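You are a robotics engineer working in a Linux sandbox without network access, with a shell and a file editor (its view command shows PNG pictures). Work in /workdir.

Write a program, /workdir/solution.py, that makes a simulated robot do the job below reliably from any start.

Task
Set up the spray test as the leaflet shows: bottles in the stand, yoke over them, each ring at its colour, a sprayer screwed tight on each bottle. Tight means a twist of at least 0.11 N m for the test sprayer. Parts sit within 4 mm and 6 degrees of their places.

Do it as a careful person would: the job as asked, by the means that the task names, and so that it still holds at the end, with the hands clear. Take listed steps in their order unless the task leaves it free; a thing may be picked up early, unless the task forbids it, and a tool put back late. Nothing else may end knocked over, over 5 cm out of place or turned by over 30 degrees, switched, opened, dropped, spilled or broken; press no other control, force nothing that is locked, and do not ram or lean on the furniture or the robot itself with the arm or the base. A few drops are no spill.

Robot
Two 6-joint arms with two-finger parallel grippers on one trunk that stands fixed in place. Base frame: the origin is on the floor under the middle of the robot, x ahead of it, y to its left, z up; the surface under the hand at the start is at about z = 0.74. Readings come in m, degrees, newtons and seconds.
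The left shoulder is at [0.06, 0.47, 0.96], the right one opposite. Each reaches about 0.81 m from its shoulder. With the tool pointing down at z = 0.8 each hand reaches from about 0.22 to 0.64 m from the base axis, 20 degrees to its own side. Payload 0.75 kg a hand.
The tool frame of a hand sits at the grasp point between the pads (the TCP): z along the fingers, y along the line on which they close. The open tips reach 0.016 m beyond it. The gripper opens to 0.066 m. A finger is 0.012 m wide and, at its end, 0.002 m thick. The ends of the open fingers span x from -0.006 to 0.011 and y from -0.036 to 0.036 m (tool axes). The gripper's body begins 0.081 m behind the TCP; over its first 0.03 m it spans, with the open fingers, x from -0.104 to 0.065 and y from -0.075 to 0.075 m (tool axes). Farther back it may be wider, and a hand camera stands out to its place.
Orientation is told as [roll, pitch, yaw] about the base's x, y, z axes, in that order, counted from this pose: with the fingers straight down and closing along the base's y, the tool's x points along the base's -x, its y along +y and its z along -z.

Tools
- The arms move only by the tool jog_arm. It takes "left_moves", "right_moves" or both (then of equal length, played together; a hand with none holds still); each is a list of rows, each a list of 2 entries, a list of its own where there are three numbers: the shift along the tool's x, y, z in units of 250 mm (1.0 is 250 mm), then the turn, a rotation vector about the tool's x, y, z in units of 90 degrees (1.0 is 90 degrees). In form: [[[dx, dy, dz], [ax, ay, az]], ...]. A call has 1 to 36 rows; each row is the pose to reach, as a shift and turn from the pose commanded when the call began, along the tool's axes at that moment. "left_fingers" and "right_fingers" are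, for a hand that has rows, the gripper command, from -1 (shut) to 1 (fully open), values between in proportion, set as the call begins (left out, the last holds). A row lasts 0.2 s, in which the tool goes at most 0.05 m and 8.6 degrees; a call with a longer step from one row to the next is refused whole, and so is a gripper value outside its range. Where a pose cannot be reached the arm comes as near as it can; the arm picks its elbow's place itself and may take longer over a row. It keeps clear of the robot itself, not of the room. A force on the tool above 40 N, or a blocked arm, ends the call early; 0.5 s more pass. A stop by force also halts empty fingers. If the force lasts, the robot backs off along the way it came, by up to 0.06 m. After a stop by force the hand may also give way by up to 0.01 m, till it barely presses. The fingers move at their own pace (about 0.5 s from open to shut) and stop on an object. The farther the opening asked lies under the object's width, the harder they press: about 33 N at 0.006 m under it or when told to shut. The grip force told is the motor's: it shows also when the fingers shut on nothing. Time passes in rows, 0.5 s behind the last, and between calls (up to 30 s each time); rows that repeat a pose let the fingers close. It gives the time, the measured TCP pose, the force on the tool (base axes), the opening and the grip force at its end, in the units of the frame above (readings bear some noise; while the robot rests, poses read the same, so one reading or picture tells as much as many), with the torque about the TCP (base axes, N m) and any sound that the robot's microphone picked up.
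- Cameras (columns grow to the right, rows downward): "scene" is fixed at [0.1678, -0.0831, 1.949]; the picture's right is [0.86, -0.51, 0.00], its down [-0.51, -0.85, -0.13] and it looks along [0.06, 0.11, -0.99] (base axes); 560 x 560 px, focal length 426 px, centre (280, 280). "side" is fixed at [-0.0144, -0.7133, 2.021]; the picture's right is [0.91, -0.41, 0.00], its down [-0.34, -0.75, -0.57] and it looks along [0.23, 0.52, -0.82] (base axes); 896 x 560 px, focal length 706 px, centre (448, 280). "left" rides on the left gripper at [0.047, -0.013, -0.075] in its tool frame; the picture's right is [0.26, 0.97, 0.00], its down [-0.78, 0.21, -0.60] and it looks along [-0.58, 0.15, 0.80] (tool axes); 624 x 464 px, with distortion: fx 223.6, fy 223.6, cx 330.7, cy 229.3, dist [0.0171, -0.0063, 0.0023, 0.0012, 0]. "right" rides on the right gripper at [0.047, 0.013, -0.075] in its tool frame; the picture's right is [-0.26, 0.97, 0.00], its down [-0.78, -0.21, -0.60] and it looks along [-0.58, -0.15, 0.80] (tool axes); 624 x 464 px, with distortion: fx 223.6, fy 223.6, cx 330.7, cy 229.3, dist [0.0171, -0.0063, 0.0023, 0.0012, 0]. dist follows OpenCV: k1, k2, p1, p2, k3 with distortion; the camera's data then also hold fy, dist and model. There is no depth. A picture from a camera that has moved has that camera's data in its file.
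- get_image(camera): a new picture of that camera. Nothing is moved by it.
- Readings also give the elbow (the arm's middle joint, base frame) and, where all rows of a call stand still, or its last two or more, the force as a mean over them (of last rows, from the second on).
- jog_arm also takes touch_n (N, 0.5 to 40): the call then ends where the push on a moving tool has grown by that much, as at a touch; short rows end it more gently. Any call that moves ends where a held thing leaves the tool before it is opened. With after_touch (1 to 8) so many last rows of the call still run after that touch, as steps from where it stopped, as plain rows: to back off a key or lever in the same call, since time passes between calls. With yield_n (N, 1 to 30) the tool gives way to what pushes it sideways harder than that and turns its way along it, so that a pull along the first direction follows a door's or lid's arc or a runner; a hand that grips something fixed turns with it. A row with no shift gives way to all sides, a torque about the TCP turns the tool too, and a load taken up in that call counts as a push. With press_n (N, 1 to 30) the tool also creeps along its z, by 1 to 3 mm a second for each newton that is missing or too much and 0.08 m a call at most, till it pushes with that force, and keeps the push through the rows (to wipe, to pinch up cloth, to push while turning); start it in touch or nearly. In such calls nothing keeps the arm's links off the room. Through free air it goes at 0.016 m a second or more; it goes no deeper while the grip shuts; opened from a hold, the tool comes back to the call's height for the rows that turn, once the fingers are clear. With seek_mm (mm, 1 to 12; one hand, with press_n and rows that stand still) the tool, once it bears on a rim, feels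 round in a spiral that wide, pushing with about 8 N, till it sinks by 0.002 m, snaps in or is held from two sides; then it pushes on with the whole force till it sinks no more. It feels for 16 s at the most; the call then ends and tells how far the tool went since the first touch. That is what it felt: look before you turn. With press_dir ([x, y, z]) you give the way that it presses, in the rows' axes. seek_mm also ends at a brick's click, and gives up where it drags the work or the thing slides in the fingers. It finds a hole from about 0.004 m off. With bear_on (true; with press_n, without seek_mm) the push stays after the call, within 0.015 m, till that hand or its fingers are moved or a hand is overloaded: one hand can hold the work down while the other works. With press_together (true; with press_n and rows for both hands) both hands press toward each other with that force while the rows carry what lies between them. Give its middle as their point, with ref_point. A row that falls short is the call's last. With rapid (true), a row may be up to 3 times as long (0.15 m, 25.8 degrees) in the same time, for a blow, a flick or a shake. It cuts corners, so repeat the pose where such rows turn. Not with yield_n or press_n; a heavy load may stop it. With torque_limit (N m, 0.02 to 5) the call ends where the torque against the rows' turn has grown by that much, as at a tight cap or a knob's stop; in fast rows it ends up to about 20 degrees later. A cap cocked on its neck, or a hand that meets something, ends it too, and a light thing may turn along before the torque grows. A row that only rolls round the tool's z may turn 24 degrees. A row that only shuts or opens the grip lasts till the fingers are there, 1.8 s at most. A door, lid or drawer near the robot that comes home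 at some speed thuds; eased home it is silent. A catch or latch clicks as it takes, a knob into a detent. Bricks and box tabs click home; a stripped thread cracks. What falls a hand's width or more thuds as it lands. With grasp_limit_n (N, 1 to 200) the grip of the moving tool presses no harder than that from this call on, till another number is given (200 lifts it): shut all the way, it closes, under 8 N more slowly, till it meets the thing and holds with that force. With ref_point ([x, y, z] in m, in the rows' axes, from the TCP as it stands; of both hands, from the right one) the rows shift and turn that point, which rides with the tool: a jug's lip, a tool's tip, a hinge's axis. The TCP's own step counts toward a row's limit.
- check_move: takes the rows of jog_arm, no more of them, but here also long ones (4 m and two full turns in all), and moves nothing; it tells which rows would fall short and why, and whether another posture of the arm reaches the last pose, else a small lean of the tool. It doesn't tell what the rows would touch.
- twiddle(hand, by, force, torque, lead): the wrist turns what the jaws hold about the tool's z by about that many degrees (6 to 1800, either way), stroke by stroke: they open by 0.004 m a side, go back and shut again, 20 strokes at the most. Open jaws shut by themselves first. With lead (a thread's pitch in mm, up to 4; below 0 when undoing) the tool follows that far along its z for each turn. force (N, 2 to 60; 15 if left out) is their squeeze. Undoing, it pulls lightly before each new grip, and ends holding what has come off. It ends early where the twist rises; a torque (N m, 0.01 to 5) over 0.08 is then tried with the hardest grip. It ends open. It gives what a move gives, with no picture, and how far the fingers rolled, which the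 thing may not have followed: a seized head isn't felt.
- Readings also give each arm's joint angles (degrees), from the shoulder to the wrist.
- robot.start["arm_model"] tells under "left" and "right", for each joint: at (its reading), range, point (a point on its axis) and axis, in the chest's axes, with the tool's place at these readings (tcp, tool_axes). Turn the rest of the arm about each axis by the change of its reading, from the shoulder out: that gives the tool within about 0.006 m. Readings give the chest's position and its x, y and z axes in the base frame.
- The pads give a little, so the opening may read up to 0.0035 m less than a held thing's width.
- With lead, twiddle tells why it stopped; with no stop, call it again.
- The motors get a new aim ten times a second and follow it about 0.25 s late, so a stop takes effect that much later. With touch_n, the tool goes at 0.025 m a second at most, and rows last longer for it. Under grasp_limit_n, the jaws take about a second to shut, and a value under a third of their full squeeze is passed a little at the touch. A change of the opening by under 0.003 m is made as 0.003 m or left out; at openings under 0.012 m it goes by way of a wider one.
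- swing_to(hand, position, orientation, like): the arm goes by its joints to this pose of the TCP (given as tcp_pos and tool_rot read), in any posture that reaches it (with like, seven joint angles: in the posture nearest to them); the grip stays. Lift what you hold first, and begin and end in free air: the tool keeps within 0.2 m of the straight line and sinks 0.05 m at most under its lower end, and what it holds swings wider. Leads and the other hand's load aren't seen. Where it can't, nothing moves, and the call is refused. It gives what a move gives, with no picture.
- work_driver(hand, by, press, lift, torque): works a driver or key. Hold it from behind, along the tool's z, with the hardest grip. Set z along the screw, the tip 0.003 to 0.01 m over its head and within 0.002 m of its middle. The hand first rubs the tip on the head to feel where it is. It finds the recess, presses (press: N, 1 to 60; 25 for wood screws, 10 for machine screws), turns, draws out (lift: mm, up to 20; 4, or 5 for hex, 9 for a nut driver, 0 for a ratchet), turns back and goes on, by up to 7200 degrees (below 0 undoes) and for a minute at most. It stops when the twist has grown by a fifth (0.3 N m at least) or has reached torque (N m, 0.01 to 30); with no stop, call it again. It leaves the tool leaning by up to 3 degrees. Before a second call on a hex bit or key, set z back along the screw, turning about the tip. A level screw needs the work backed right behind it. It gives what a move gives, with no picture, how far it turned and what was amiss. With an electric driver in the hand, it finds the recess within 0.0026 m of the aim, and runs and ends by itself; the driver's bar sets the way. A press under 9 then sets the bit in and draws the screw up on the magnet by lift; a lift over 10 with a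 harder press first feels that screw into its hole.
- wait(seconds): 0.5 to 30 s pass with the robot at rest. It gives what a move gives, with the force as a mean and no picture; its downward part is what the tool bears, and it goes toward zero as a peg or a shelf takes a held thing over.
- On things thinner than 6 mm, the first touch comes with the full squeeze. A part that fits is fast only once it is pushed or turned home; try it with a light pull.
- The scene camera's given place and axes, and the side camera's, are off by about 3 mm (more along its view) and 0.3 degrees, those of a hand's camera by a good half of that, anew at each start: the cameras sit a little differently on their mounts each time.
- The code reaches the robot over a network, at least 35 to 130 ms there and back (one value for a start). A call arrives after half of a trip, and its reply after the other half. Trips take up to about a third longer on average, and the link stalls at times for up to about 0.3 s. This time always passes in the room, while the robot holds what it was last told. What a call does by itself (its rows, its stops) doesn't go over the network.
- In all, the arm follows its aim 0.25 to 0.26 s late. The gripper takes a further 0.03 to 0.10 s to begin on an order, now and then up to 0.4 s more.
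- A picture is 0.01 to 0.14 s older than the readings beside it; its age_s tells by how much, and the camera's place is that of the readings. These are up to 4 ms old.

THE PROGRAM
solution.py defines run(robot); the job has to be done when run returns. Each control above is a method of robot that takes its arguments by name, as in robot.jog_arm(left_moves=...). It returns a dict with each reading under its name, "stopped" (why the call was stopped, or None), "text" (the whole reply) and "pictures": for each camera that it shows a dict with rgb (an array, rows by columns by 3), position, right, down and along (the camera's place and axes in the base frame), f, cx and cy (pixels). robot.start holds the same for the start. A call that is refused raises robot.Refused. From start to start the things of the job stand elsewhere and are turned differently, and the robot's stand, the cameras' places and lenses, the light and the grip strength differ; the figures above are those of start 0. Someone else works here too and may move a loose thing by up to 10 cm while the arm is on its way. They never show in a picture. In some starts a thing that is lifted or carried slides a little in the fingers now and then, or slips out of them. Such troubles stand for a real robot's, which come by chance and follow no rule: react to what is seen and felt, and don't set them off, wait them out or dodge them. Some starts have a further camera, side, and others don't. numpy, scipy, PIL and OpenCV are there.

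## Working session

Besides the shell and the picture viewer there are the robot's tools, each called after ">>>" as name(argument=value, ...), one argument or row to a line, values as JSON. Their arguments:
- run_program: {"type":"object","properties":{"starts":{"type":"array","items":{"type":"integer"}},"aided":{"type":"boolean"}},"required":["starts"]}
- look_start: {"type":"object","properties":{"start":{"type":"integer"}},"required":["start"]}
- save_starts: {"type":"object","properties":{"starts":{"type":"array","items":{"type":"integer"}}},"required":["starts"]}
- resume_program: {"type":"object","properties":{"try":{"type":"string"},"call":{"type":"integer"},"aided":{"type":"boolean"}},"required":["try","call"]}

Start 0 reads:
clock: 0.0
left_tcp_pos: [0.3115, 0.1696, 1.112]
left_tool_rot: [0.4, 0.5, -0.1]
left_ft_force: [0.6, 0.6, 0.6]
left_ft_torque: [-0.02, 0.01, 0.0]
left_gripper_width: 0.066
left_gripper_force: 0.0
left_joint angles: [50.0, 8.0, 0.0, 69.9, 0.1, 102.8, 50.0]
left_elbow: [0.125, 0.393, 1.249]
right_tcp_pos: [0.3364, -0.1108, 1.0272]
right_tool_rot: [-0.6, 0.4, 0.0]
right_ft_force: [0.0, -0.9, 0.6]
right_ft_torque: [0.03, -0.01, -0.01]
right_gripper_width: 0.066
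right_gripper_force: 0.1
right_joint angles: [52.5, 19.3, 0.0, 70.0, 0.0, 91.4, 52.5]
right_elbow: [0.1548, -0.3471, 1.2231]
chest position: [-0.0, 0.0, 0.9601]
chest axes: [[1.0, 0.0, 0.0], [0.0, 1.0, 0.0], [0.0, 0.0, 1.0]]
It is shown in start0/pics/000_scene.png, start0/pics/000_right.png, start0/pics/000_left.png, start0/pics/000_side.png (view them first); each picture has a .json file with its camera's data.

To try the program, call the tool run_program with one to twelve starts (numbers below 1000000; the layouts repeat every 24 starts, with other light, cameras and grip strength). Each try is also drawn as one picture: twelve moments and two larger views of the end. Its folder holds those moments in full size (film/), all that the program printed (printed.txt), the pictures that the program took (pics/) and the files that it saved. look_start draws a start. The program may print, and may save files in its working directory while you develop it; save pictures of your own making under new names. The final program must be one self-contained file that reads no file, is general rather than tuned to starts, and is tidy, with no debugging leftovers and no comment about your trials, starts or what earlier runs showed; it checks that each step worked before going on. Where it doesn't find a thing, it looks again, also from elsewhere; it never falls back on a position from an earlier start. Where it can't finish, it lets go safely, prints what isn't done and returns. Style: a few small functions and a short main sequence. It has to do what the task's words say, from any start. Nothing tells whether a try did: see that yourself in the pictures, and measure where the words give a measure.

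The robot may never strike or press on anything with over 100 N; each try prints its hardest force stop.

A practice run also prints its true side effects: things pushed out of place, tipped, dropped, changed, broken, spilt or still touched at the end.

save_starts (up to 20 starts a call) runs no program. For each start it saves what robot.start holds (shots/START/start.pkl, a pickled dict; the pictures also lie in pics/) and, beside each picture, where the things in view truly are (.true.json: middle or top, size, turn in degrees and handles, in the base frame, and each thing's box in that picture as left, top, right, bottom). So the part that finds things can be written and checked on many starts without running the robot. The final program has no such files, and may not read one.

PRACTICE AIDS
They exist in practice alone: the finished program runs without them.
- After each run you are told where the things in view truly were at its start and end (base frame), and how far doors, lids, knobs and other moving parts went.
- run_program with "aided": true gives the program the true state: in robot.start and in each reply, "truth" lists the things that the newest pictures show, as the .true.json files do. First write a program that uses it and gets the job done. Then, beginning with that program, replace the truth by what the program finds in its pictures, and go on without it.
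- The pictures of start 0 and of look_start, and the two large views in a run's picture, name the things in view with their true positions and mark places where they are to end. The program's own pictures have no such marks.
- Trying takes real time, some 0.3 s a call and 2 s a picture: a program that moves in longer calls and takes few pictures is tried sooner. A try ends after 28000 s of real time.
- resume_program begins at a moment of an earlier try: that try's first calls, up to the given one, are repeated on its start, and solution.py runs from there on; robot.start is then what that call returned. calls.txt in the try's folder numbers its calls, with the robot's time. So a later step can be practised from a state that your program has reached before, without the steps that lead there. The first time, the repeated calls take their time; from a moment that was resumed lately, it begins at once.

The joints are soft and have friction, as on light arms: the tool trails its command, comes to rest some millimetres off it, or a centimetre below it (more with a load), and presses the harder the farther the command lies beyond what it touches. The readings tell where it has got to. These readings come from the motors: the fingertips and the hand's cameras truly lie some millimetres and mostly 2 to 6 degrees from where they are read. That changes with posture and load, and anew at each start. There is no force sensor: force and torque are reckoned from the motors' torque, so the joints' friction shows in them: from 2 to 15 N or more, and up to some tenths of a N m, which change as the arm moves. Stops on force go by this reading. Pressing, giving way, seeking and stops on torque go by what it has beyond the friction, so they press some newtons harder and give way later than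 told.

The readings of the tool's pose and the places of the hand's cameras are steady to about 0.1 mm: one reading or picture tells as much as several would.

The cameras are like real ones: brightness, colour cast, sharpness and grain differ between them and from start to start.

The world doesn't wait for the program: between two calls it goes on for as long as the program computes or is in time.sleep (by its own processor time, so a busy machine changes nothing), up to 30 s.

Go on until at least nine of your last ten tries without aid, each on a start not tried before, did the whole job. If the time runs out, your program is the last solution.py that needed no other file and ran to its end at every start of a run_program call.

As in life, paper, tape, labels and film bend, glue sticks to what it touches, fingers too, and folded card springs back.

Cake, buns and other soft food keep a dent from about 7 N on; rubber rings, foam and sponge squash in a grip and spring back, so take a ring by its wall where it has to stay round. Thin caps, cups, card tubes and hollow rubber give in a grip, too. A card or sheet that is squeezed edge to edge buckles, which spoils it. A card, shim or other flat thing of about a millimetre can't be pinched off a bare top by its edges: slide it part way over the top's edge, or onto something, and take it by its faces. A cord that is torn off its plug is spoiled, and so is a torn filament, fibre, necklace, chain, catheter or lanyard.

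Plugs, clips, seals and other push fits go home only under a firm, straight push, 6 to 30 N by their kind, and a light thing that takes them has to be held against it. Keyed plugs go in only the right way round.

```bash
cd /workdir; ls -laR . | head -50; cat start0/pics/*.json; nproc; free -g; python3 -c "import numpy, scipy, cv2, PIL; print(numpy.__version__, scipy.__version__, cv2.__version__, PIL.__version__)"; python3 --version
```

```text
.:
total 16
drwxr-xr-x  4 agent agent 4096 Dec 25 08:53 .
drwxr-xr-x 22 root  root  4096 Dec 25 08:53 ..
drwxr-xr-x  2 agent agent 4096 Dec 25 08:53 pics
drwxr-xr-x  3 agent agent 4096 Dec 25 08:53 start0

./pics:
total 8
drwxr-xr-x 2 agent agent 4096 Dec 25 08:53 .
drwxr-xr-x 4 agent agent 4096 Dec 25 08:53 ..

./start0:
total 12
drwxr-xr-x 3 agent agent 4096 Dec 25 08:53 .
drwxr-xr-x 4 agent agent 4096 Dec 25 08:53 ..
drwxr-xr-x 2 agent agent 4096 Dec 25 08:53 pics

./start0/pics:
total 2160
drwxr-xr-x 2 agent agent   4096 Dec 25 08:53 .
drwxr-xr-x 3 agent agent   4096 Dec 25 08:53 ..
-rw-r--r-- 1 agent agent    274 Jan  1  1970 000_left.json
-rw-r--r-- 1 agent agent 437179 Jan  1  1970 000_left.png
-rw-r--r-- 1 agent agent    277 Jan  1  1970 000_right.json
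-rw-r--r-- 1 agent agent 479202 Jan  1  1970 000_right.png
-rw-r--r-- 1 agent agent    197 Jan  1  1970 000_scene.json
-rw-r--r-- 1 agent agent 454317 Jan  1  1970 000_scene.png
-rw-r--r-- 1 agent agent    198 Jan  1  1970 000_side.json
-rw-r--r-- 1 agent agent 812669 Jan  1  1970 000_side.png
{"position": [0.2649, 0.1569, 1.1882], "right": [-0.2543, 0.9671, 0.01], "down": [0.7813, 0.1994, 0.5914], "along": [0.5699, 0.1582, -0.8063], "f": 223.6, "cx": 330.7, "cy": 229.3, "fy": 223.6, "dist": [0.0171, -0.0063, 0.0023, 0.0012, 0], "model": "radial", "age_s": 0.038}{"position": [0.2895, -0.0976, 1.103], "right": [0.2575, 0.9662, -0.0111], "down": [0.7794, -0.2009, 0.5936], "along": [0.5713, -0.1614, -0.8048], "f": 223.6, "cx": 330.7, "cy": 229.3, "fy": 223.6, "dist": [0.0171, -0.0063, 0.0023, 0.0012, 0], "model": "radial", "age_s": 0.04}{"position": [0.1678, -0.0831, 1.949], "right": [0.8587, -0.5124, 0.0], "down": [-0.5083, -0.8519, -0.1262], "along": [0.0647, 0.1084, -0.992], "f": 426.2, "cx": 280.0, "cy": 280.0, "age_s": 0.038}{"position": [-0.0144, -0.7133, 2.021], "right": [0.9134, -0.407, 0.0], "down": [-0.3353, -0.7526, -0.5668], "along": [0.2307, 0.5177, -0.8239], "f": 706.4, "cx": 448.0, "cy": 280.0, "age_s": 0.029}2
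               total        used        free      shared  buff/cache   available
Mem:               3           0           3           0           0           3
Swap:              0           0           0
2.3.5 1.16.1 4.12.0 12.3.0
Python 3.13.15
```

View /workdir/start0/pics/000_scene.png

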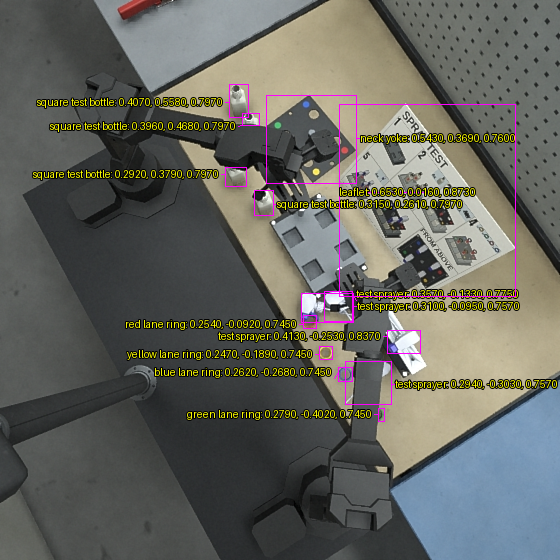

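View /workdir/start0/pics/000_side.png

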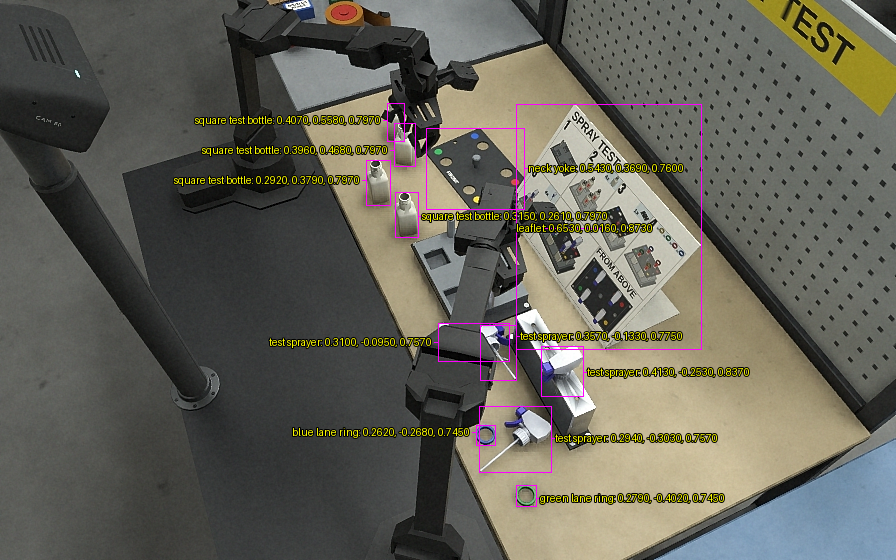

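View /workdir/start0/pics/000_left.png

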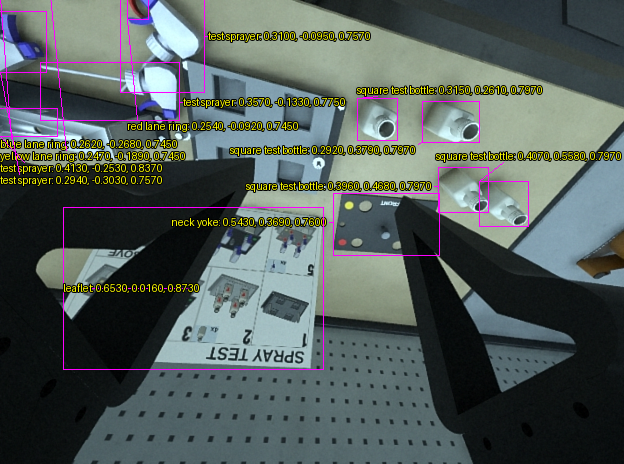

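View /workdir/start0/pics/000_right.png

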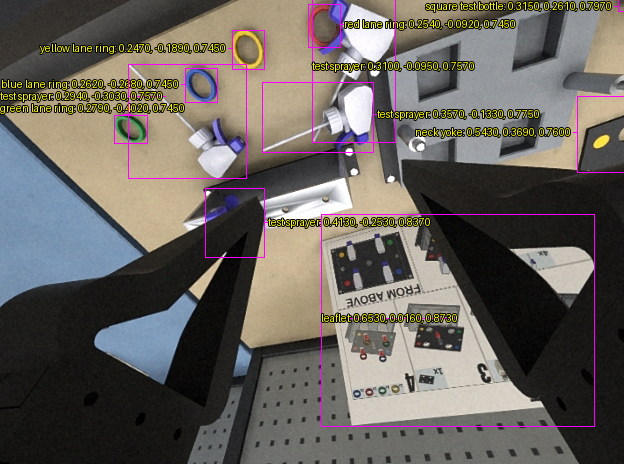

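>>> save_starts(
  starts=[0,1,2,3,4,5,6,7,8,9,10,11,12,13,14,15,16,17,18,19],
)

```text
shots/0: start.pkl, pics/000_scene.true.json, pics/000_right.true.json, pics/000_left.true.json, pics/000_side.true.json
shots/1: start.pkl, pics/000_scene.true.json, pics/000_right.true.json, pics/000_left.true.json, pics/000_side.true.json
shots/2: start.pkl, pics/000_scene.true.json, pics/000_right.true.json, pics/000_left.true.json, pics/000_side.true.json
shots/3: start.pkl, pics/000_scene.true.json, pics/000_right.true.json, pics/000_left.true.json, pics/000_side.true.json
shots/4: start.pkl, pics/000_scene.true.json, pics/000_right.true.json, pics/000_left.true.json, pics/000_side.true.json
shots/5: start.pkl, pics/000_scene.true.json, pics/000_right.true.json, pics/000_left.true.json, pics/000_side.true.json
shots/6: start.pkl, pics/000_scene.true.json, pics/000_right.true.json, pics/000_left.true.json, pics/000_side.true.json
shots/7: start.pkl, pics/000_scene.true.json, pics/000_right.true.json, pics/000_left.true.json, pics/000_side.true.json
shots/8: start.pkl, pics/000_scene.true.json, pics/000_right.true.json, pics/000_left.true.json, pics/000_side.true.json
shots/9: start.pkl, pics/000_scene.true.json, pics/000_right.true.json, pics/000_left.true.json, pics/000_side.true.json
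shots/10: start.pkl, pics/000_scene.true.json, pics/000_right.true.json, pics/000_left.true.json, pics/000_side.true.json
shots/11: start.pkl, pics/000_scene.true.json, pics/000_right.true.json, pics/000_left.true.json, pics/000_side.true.json
shots/12: start.pkl, pics/000_scene.true.json, pics/000_right.true.json, pics/000_left.true.json, pics/000_side.true.json
shots/13: start.pkl, pics/000_scene.true.json, pics/000_right.true.json, pics/000_left.true.json, pics/000_side.true.json
shots/14: start.pkl, pics/000_scene.true.json, pics/000_right.true.json, pics/000_left.true.json, pics/000_side.true.json
shots/15: start.pkl, pics/000_scene.true.json, pics/000_right.true.json, pics/000_left.true.json, pics/000_side.true.json
shots/16: start.pkl, pics/000_scene.true.json, pics/000_right.true.json, pics/000_left.true.json, pics/000_side.true.json
shots/17: start.pkl, pics/000_scene.true.json, pics/000_right.true.json, pics/000_left.true.json, pics/000_side.true.json
shots/18: start.pkl, pics/000_scene.true.json, pics/000_right.true.json, pics/000_left.true.json, pics/000_side.true.json
shots/19: start.pkl, pics/000_scene.true.json, pics/000_right.true.json, pics/000_left.true.json, pics/000_side.true.json
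```

>>> save_starts(
  starts=[20,21,22,23,24,25,26,27,28,29,30,31],
)

```text
shots/20: start.pkl, pics/000_scene.true.json, pics/000_right.true.json, pics/000_left.true.json, pics/000_side.true.json
shots/21: start.pkl, pics/000_scene.true.json, pics/000_right.true.json, pics/000_left.true.json, pics/000_side.true.json
shots/22: start.pkl, pics/000_scene.true.json, pics/000_right.true.json, pics/000_left.true.json, pics/000_side.true.json
shots/23: start.pkl, pics/000_scene.true.json, pics/000_right.true.json, pics/000_left.true.json, pics/000_side.true.json
shots/24: start.pkl, pics/000_scene.true.json, pics/000_right.true.json, pics/000_left.true.json, pics/000_side.true.json
shots/25: start.pkl, pics/000_scene.true.json, pics/000_right.true.json, pics/000_left.true.json, pics/000_side.true.json
shots/26: start.pkl, pics/000_scene.true.json, pics/000_right.true.json, pics/000_left.true.json, pics/000_side.true.json
shots/27: start.pkl, pics/000_scene.true.json, pics/000_right.true.json, pics/000_left.true.json, pics/000_side.true.json
shots/28: start.pkl, pics/000_scene.true.json, pics/000_right.true.json, pics/000_left.true.json, pics/000_side.true.json
shots/29: start.pkl, pics/000_scene.true.json, pics/000_right.true.json, pics/000_left.true.json, pics/000_side.true.json
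shots/30: start.pkl, pics/000_scene.true.json, pics/000_right.true.json, pics/000_left.true.json, pics/000_side.true.json
shots/31: start.pkl, pics/000_scene.true.json, pics/000_right.true.json, pics/000_left.true.json, pics/000_side.true.json
```

```bash
cd /workdir; ls shots/0 shots/0/pics; cat shots/0/pics/000_scene.true.json; echo; python3 -c "
import pickle
d=pickle.load(open('shots/0/start.pkl','rb'))
for k,v in d.items():
    if k=='pictures':
        for c,p in v.items(): print(c,{a:(b if a!='rgb' else b.shape) for a,b in p.items()})
    else: print(k,repr(v))
"
```

```text
shots/0:
pics
start.pkl

shots/0/pics:
000_left.json
000_left.png
000_left.true.json
000_right.json
000_right.png
000_right.true.json
000_scene.json
000_scene.png
000_scene.true.json
000_side.json
000_side.png
000_side.true.json
{"time_s": 0.0, "things": [{"name": "neck yoke", "centre": [0.543, 0.369, 0.76], "size": [0.224, 0.164, 0.04], "yaw": -83.0, "tilt": 0, "foot_top_z": [0.74, 0.78], "box": [266, 95, 356, 183]}, {"name": "square test bottle", "centre": [0.407, 0.558, 0.797], "size": [0.044, 0.044, 0.114], "yaw": 69.0, "tilt": 0, "foot_top_z": [0.74, 0.854], "box": [229, 84, 248, 117]}, {"name": "blue lane ring", "centre": [0.262, -0.268, 0.745], "size": [0.037, 0.037, 0.01], "yaw": 11.0, "tilt": 0, "foot_top_z": [0.74, 0.75], "box": [338, 367, 352, 381]}, {"name": "square test bottle", "centre": [0.396, 0.468, 0.797], "size": [0.044, 0.044, 0.114], "yaw": -125.0, "tilt": 0, "foot_top_z": [0.74, 0.854], "box": [242, 113, 259, 125]}, {"name": "red lane ring", "centre": [0.254, -0.092, 0.745], "size": [0.037, 0.037, 0.01], "yaw": -78.0, "tilt": 0, "foot_top_z": [0.74, 0.75], "box": [303, 315, 316, 328]}, {"name": "square test bottle", "centre": [0.292, 0.379, 0.797], "size": [0.044, 0.044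, 0.114], "yaw": 176.0, "tilt": 0, "foot_top_z": [0.74, 0.854], "box": [225, 167, 246, 186]}, {"name": "green lane ring", "centre": [0.279, -0.402, 0.745], "size": [0.037, 0.037, 0.01], "yaw": -151.0, "tilt": 0, "foot_top_z": [0.74, 0.75], "box": [378, 408, 384, 421]}, {"name": "square test bottle", "centre": [0.315, 0.261, 0.797], "size": [0.044, 0.044, 0.114], "yaw": -98.0, "tilt": 0, "foot_top_z": [0.74, 0.854], "box": [254, 190, 273, 215]}, {"name": "yellow lane ring", "centre": [0.247, -0.189, 0.745], "size": [0.037, 0.037, 0.01], "yaw": -94.0, "tilt": 0, "foot_top_z": [0.74, 0.75], "box": [319, 346, 332, 359]}, {"name": "test sprayer", "centre": [0.31, -0.095, 0.757], "size": [0.032, 0.076, 0.16], "yaw": 37.0, "tilt": 89, "foot_top_z": [0.733, 0.78], "box": [301, 293, 353, 322]}, {"name": "test sprayer", "centre": [0.357, -0.133, 0.775], "size": [0.032, 0.076, 0.16], "yaw": -119.0, "tilt": 107, "foot_top_z": [0.731, 0.819], "box": [324, 291, 352, 321]}, {"name": "test sprayer", "centre": [0.413, -0.253, 0.837], "size": [0.032, 0.076, 0.16], "yaw": -90.0, "tilt": 0, "foot_top_z": [0.757, 0.917], "box": [387, 330, 420, 353]}, {"name": "test sprayer", "centre": [0.294, -0.303, 0.757], "size": [0.032, 0.076, 0.16], "yaw": 28.0, "tilt": 92, "foot_top_z": [0.738, 0.776], "box": [345, 361, 391, 404]}, {"name": "leaflet", "centre": [0.653, 0.016, 0.873], "size": [0.42, 0.193, 0.265], "yaw": -87.0, "tilt": 0, "foot_top_z": [0.74, 1.005], "box": [339, 104, 515, 296]}]}
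stopped None
text 'clock: 0.0\nleft_tcp_pos: [0.3115, 0.1696, 1.112]\nleft_tool_rot: [0.4, 0.5, -0.1]\nleft_ft_force: [0.6, 0.6, 0.6]\nleft_ft_torque: [-0.02, 0.01, 0.0]\nleft_gripper_width: 0.066\nleft_gripper_force: 0.0\nleft_joint angles: [50.0, 8.0, 0.0, 69.9, 0.1, 102.8, 50.0]\nleft_elbow: [0.125, 0.393, 1.249]\nright_tcp_pos: [0.3364, -0.1108, 1.0272]\nright_tool_rot: [-0.6, 0.4, 0.0]\nright_ft_force: [0.0, -0.9, 0.6]\nright_ft_torque: [0.03, -0.01, -0.01]\nright_gripper_width: 0.066\nright_gripper_force: 0.1\nright_joint angles: [52.5, 19.3, 0.0, 70.0, 0.0, 91.4, 52.5]\nright_elbow: [0.1548, -0.3471, 1.2231]\nchest position: [-0.0, 0.0, 0.9601]\nchest axes: [[1.0, 0.0, 0.0], [0.0, 1.0, 0.0], [0.0, 0.0, 1.0]]'
clock 0.0
left_tcp_pos [0.3115, 0.1696, 1.112]
left_tool_rot [0.4, 0.5, -0.1]
left_ft_force [0.6, 0.6, 0.6]
left_ft_torque [-0.02, 0.01, 0.0]
left_gripper_width 0.066
left_gripper_force 0.0
left_joint angles [50.0, 8.0, 0.0, 69.9, 0.1, 102.8, 50.0]
left_elbow [0.125, 0.393, 1.249]
right_tcp_pos [0.3364, -0.1108, 1.0272]
right_tool_rot [-0.6, 0.4, 0.0]
right_ft_force [0.0, -0.9, 0.6]
right_ft_torque [0.03, -0.01, -0.01]
right_gripper_width 0.066
right_gripper_force 0.1
right_joint angles [52.5, 19.3, 0.0, 70.0, 0.0, 91.4, 52.5]
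right_elbow [0.1548, -0.3471, 1.2231]
chest position [-0.0, 0.0, 0.9601]
chest axes [[1.0, 0.0, 0.0], [0.0, 1.0, 0.0], [0.0, 0.0, 1.0]]
scene {'position': array([ 0.1678, -0.0831,  1.949 ]), 'right': array([ 0.8587, -0.5124,  0.    ]), 'down': array([-0.5083, -0.8519, -0.1262]), 'along': array([ 0.0647,  0.1084, -0.992 ]), 'f': 426.2, 'cx': 280.0, 'cy': 280.0, 'age_s': 0.038, 'rgb': (560, 560, 3)}
right {'position': array([ 0.2895, -0.0976,  1.103 ]), 'right': array([ 0.2575,  0.9662, -0.0111]), 'down': array([ 0.7794, -0.2009,  0.5936]), 'along': array([ 0.5713, -0.1614, -0.8048]), 'f': 223.6, 'cx': 330.7, 'cy': 229.3, 'fy': 223.6, 'dist': array([ 0.0171, -0.0063,  0.0023,  0.0012,  0.    ]), 'model': 'radial', 'age_s': 0.04, 'rgb': (464, 624, 3)}
left {'position': array([0.2649, 0.1569, 1.1882]), 'right': array([-0.2543,  0.9671,  0.01  ]), 'down': array([0.7813, 0.1994, 0.5914]), 'along': array([ 0.5699,  0.1582, -0.8063]), 'f': 223.6, 'cx': 330.7, 'cy': 229.3, 'fy': 223.6, 'dist': array([ 0.0171, -0.0063,  0.0023,  0.0012,  0.    ]), 'model': 'radial', 'age_s': 0.038, 'rgb': (464, 624, 3)}
side {'position': array([-0.0144, -0.7133,  2.021 ]), 'right': array([ 0.9134, -0.407 ,  0.    ]), 'down': array([-0.3353, -0.7526, -0.5668]), 'along': array([ 0.2307,  0.5177, -0.8239]), 'f': 706.4, 'cx': 448.0, 'cy': 280.0, 'age_s': 0.029, 'rgb': (560, 896, 3)}
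arm_model {'left': {'at': [50.04, 7.99, 0.01, 69.9, 0.13, 102.79, 49.96], 'range': [[-175.0, 175.0], [-104.0, 70.0], [0.0, 0.0], [2.0, 178.0], [-175.0, 175.0], [-105.0, 126.0], [-175.0, 175.0]], 'point': [[0.06, 0.47, -0.048], [0.06, 0.47, 0.0], [0.06, 0.47, 0.0], [0.1247, 0.3928, 0.2888], [0.2503, 0.243, 0.3308], [0.3131, 0.168, 0.3517], [0.3121, 0.1688, 0.247]], 'axis': [[0.0, 0.0, -1.0], [0.7665, 0.6423, 0.0], [0.0, 0.0, 0.0], [0.7665, 0.6423, 0.0], [-0.628, 0.7494, -0.2098], [0.7668, 0.6419, -0.0023], [0.0094, -0.0077, 0.9999]], 'slides': [False, False, False, False, False, False, False], 'tcp': [0.3113, 0.1696, 0.152], 'tool_axes': [[-1.0, 0.001, 0.0086], [0.001, 1.0, 0.0077], [-0.0086, 0.0077, -0.9999]]}, 'right': {'at': [52.46, 19.32, 0.0, 70.02, -0.03, 91.36, 52.46], 'range': [[-175.0, 175.0], [-104.0, 70.0], [0.0, 0.0], [2.0, 178.0], [-175.0, 175.0], [-105.0, 126.0], [-175.0, 175.0]], 'point': [[0.06, -0.47, -0.0481], [0.06, -0.47, 0.0], [0.06, -0.47, 0.0], [0.1547, -0.3468, 0.2634], [0.2766, -0.1882, 0.2657], [0.3375, -0.1089, 0.2669], [0.3367, -0.1099, 0.1622]], 'axis': [[0.0, 0.0, 1.0], [-0.7929, 0.6093, 0.0], [0.0, 0.0, 0.0], [-0.7929, 0.6093, 0.0], [0.6093, 0.7929, 0.0116], [-0.7929, 0.6093, -0.0005], [-0.007, -0.0099, -0.9999]], 'slides': [False, False, False, False, False, False, False], 'tcp': [0.3362, -0.1109, 0.0672], 'tool_axes': [[-1.0, 0.0009, 0.0062], [0.0008, 1.0, -0.0099], [-0.0062, -0.0099, -0.9999]]}}
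```

```bash
cd /workdir; mkdir -p tmp dev; cat > dev/mont.py <<'E'
import sys,pickle,numpy as np,cv2
from PIL import Image
def mont(ims,cols,path):
    h=max(i.shape[0] for i in ims); w=max(i.shape[1] for i in ims)
    rows=(len(ims)+cols-1)//cols
    M=np.zeros((rows*h,cols*w,3),np.uint8)
    for k,i in enumerate(ims):
        M[k//cols*h:k//cols*h+i.shape[0],k%cols*w:k%cols*w+i.shape[1]]=i
    Image.fromarray(M).save(path)
E
python3 - <<'E'
import sys; sys.path.insert(0,'dev')
from mont import *
import json
for g in range(2):
    ims=[]
    for s in range(g*12,g*12+12):
        d=pickle.load(open(f'shots/{s}/start.pkl','rb'))
        im=d['pictures']['scene']['rgb'].copy()
        cv2.putText(im,str(s),(5,25),0,0.8,(255,255,0),2)
        ims.append(im)
    mont(ims,4,f'tmp/sc{g}.png')
for s in range(32):
    d=pickle.load(open(f'shots/{s}/start.pkl','rb'))
    print(s,list(d['pictures']),d['pictures']['scene']['position'],d['pictures']['scene']['f'],d['pictures']['scene']['rgb'].shape,d['pictures']['left']['f'],d['pictures']['left']['rgb'].shape,d['left_tcp_pos'],d['right_tcp_pos'],d['chest position'])
E
```

```text
0 ['scene', 'right', 'left', 'side'] [ 0.1678 -0.0831  1.949 ] 426.2 (560, 560, 3) 223.6 (464, 624, 3) [0.3115, 0.1696, 1.112] [0.3364, -0.1108, 1.0272] [-0.0, 0.0, 0.9601]
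1 ['scene', 'right', 'left', 'side'] [0.5916 0.2539 2.2415] 746.0 (560, 560, 3) 223.6 (464, 624, 3) [0.3453, 0.0795, 1.0237] [0.3164, -0.159, 1.0866] [0.0001, -0.0001, 0.9599]
2 ['scene', 'right', 'left', 'side'] [ 0.4696 -0.0498  1.942 ] 441.3 (560, 560, 3) 223.6 (464, 624, 3) [0.333, 0.1202, 0.998] [0.297, -0.1925, 1.1162] [-0.0001, -0.0, 0.9599]
3 ['scene', 'right', 'left', 'side'] [0.1394 0.2037 1.9288] 536.9 (560, 560, 3) 223.6 (464, 624, 3) [0.3428, 0.0899, 1.0212] [0.3111, -0.1707, 1.0857] [0.0001, -0.0, 0.9599]
4 ['scene', 'right', 'left', 'side'] [0.2389 0.446  1.8865] 467.2 (560, 560, 3) 223.6 (464, 624, 3) [0.3661, 0.2021, 1.026] [0.2629, -0.1228, 1.0952] [0.0, 0.0001, 0.9598]
5 ['scene', 'right', 'left', 'side'] [ 0.7166 -0.1518  2.2964] 597.4 (560, 560, 3) 223.6 (464, 624, 3) [0.3535, 0.0165, 0.9965] [0.3686, -0.2731, 1.0409] [0.0001, -0.0, 0.9601]
6 ['scene', 'right', 'left', 'side'] [ 0.6225 -0.0245  1.9751] 478.4 (560, 560, 3) 223.6 (464, 624, 3) [0.2858, 0.0482, 1.0687] [0.2841, -0.2112, 1.1359] [-0.0, -0.0001, 0.96]
7 ['scene', 'right', 'left', 'side'] [0.4828 0.029  2.3266] 667.2 (560, 560, 3) 223.6 (464, 624, 3) [0.2774, 0.0851, 1.0813] [0.327, -0.1353, 1.0254] [-0.0, -0.0002, 0.9601]
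8 ['scene', 'right', 'left', 'side'] [ 0.117  -0.1249  1.9274] 494.5 (560, 560, 3) 223.6 (464, 624, 3) [0.2838, 0.0597, 1.0599] [0.4005, -0.2828, 1.0654] [-0.0, -0.0, 0.9601]
9 ['scene', 'right', 'left', 'side'] [ 0.1307 -0.3127  1.8662] 554.3 (560, 560, 3) 223.6 (464, 624, 3) [0.2807, 0.0742, 1.0652] [0.3705, -0.1939, 1.0306] [-0.0002, 0.0001, 0.9599]
10 ['scene', 'right', 'left', 'side'] [0.0918 0.1106 1.9594] 462.7 (560, 560, 3) 223.6 (464, 624, 3) [0.3709, 0.1928, 0.9987] [0.3346, -0.1172, 1.0358] [-0.0001, 0.0001, 0.96]
11 ['scene', 'right', 'left', 'side'] [0.2766 0.3863 1.939 ] 457.0 (560, 560, 3) 223.6 (464, 624, 3) [0.317, 0.1588, 1.0457] [0.3477, -0.0675, 1.0226] [-0.0001, -0.0002, 0.9601]
12 ['scene', 'right', 'left', 'side'] [0.2382 0.1689 2.2694] 668.3 (560, 560, 3) 223.6 (464, 624, 3) [0.3407, 0.0973, 0.9973] [0.3803, -0.173, 0.9984] [0.0, 0.0, 0.96]
13 ['scene', 'right', 'left', 'side'] [0.1367 0.3504 1.8791] 460.9 (560, 560, 3) 223.6 (464, 624, 3) [0.3412, 0.0954, 1.0438] [0.3748, -0.1847, 0.9978] [0.0001, -0.0001, 0.96]
14 ['scene', 'right', 'left', 'side'] [-0.0068 -0.1314  1.8935] 485.0 (560, 560, 3) 223.6 (464, 624, 3) [0.3472, 0.0701, 1.0182] [0.3793, -0.177, 0.998] [-0.0, -0.0001, 0.96]
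15 ['scene', 'right', 'left', 'side'] [0.0414 0.1586 2.2861] 684.6 (560, 560, 3) 223.6 (464, 624, 3) [0.3653, 0.204, 1.0439] [0.3355, -0.1119, 0.9974] [-0.0, -0.0001, 0.9599]
16 ['scene', 'right', 'left', 'side'] [-0.004   0.0902  1.8598] 436.2 (560, 560, 3) 223.6 (464, 624, 3) [0.3446, 0.0818, 1.0231] [0.3648, -0.284, 1.1028] [0.0002, 0.0001, 0.96]
17 ['scene', 'right', 'left', 'side'] [0.5201 0.2582 1.9502] 519.7 (560, 560, 3) 223.6 (464, 624, 3) [0.3098, 0.1724, 1.1055] [0.3424, -0.0893, 1.0246] [-0.0002, 0.0, 0.9599]
18 ['scene', 'right', 'left', 'side'] [0.2919 0.3927 1.8399] 449.8 (560, 560, 3) 223.6 (464, 624, 3) [0.3278, 0.134, 1.0294] [0.3188, -0.1537, 1.023] [0.0, -0.0001, 0.9601]
19 ['scene', 'right', 'left', 'side'] [0.5177 0.1057 1.9253] 503.2 (560, 560, 3) 223.6 (464, 624, 3) [0.339, 0.1036, 1.0242] [0.3273, -0.1337, 1.0243] [-0.0, -0.0, 0.96]
20 ['scene', 'right', 'left', 'side'] [0.1959 0.0636 1.9247] 456.8 (560, 560, 3) 223.6 (464, 624, 3) [0.351, 0.049, 1.0336] [0.3813, -0.2873, 1.0768] [-0.0002, -0.0002, 0.9601]
21 ['scene', 'right', 'left', 'side'] [0.2899 0.3079 2.3189] 673.7 (560, 560, 3) 223.6 (464, 624, 3) [0.3926, 0.2947, 1.0791] [0.3349, -0.1163, 1.0315] [0.0, -0.0001, 0.9599]
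22 ['scene', 'right', 'left', 'side'] [0.489  0.0951 1.9548] 471.4 (560, 560, 3) 223.6 (464, 624, 3) [0.3074, 0.1766, 1.0838] [0.2817, -0.0694, 1.0619] [-0.0001, -0.0002, 0.9599]
23 ['scene', 'right', 'left', 'side'] [0.4088 0.0743 2.281 ] 669.6 (560, 560, 3) 223.6 (464, 624, 3) [0.3501, 0.0548, 0.9973] [0.317, -0.2734, 1.1102] [-0.0, -0.0001, 0.9601]
24 ['scene', 'right', 'left', 'side'] [0.0321 0.1787 1.9259] 438.8 (560, 560, 3) 223.6 (464, 624, 3) [0.351, 0.2275, 1.0254] [0.3365, -0.1098, 0.9974] [0.0002, -0.0, 0.9599]
25 ['scene', 'right', 'left', 'side'] [0.6115 0.1637 1.8883] 492.0 (560, 560, 3) 223.6 (464, 624, 3) [0.2792, 0.0792, 1.0821] [0.2946, -0.197, 1.1408] [-0.0002, -0.0002, 0.9601]
26 ['scene', 'right', 'left', 'side'] [ 0.4281 -0.0808  2.2988] 611.3 (560, 560, 3) 223.6 (464, 624, 3) [0.3426, 0.0891, 1.0277] [0.3574, -0.2167, 1.0343] [-0.0, -0.0, 0.9599]
27 ['scene', 'right', 'left', 'side'] [ 0.5962 -0.087   1.9109] 482.2 (560, 560, 3) 223.6 (464, 624, 3) [0.3363, 0.1117, 1.046] [0.3142, -0.1649, 1.1094] [0.0, 0.0001, 0.96]
28 ['scene', 'right', 'left', 'side'] [0.0075 0.1961 2.262 ] 608.8 (560, 560, 3) 223.6 (464, 624, 3) [0.3325, 0.1221, 1.0252] [0.3734, -0.1887, 1.0254] [-0.0, 0.0, 0.96]
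29 ['scene', 'right', 'left', 'side'] [ 0.6159 -0.4683  2.2616] 680.9 (560, 560, 3) 223.6 (464, 624, 3) [0.354, 0.0156, 1.0173] [0.3552, -0.3592, 1.0649] [-0.0, 0.0001, 0.9602]
30 ['scene', 'right', 'left', 'side'] [0.0842 0.1594 1.9815] 480.7 (560, 560, 3) 223.6 (464, 624, 3) [0.2798, 0.0769, 1.0593] [0.396, -0.2878, 1.058] [-0.0002, 0.0001, 0.96]
31 ['scene', 'right', 'left', 'side'] [0.6542 0.2476 1.9103] 488.8 (560, 560, 3) 223.6 (464, 624, 3) [0.3315, 0.1245, 1.0505] [0.3237, -0.1431, 1.0254] [-0.0001, 0.0, 0.9601]
```

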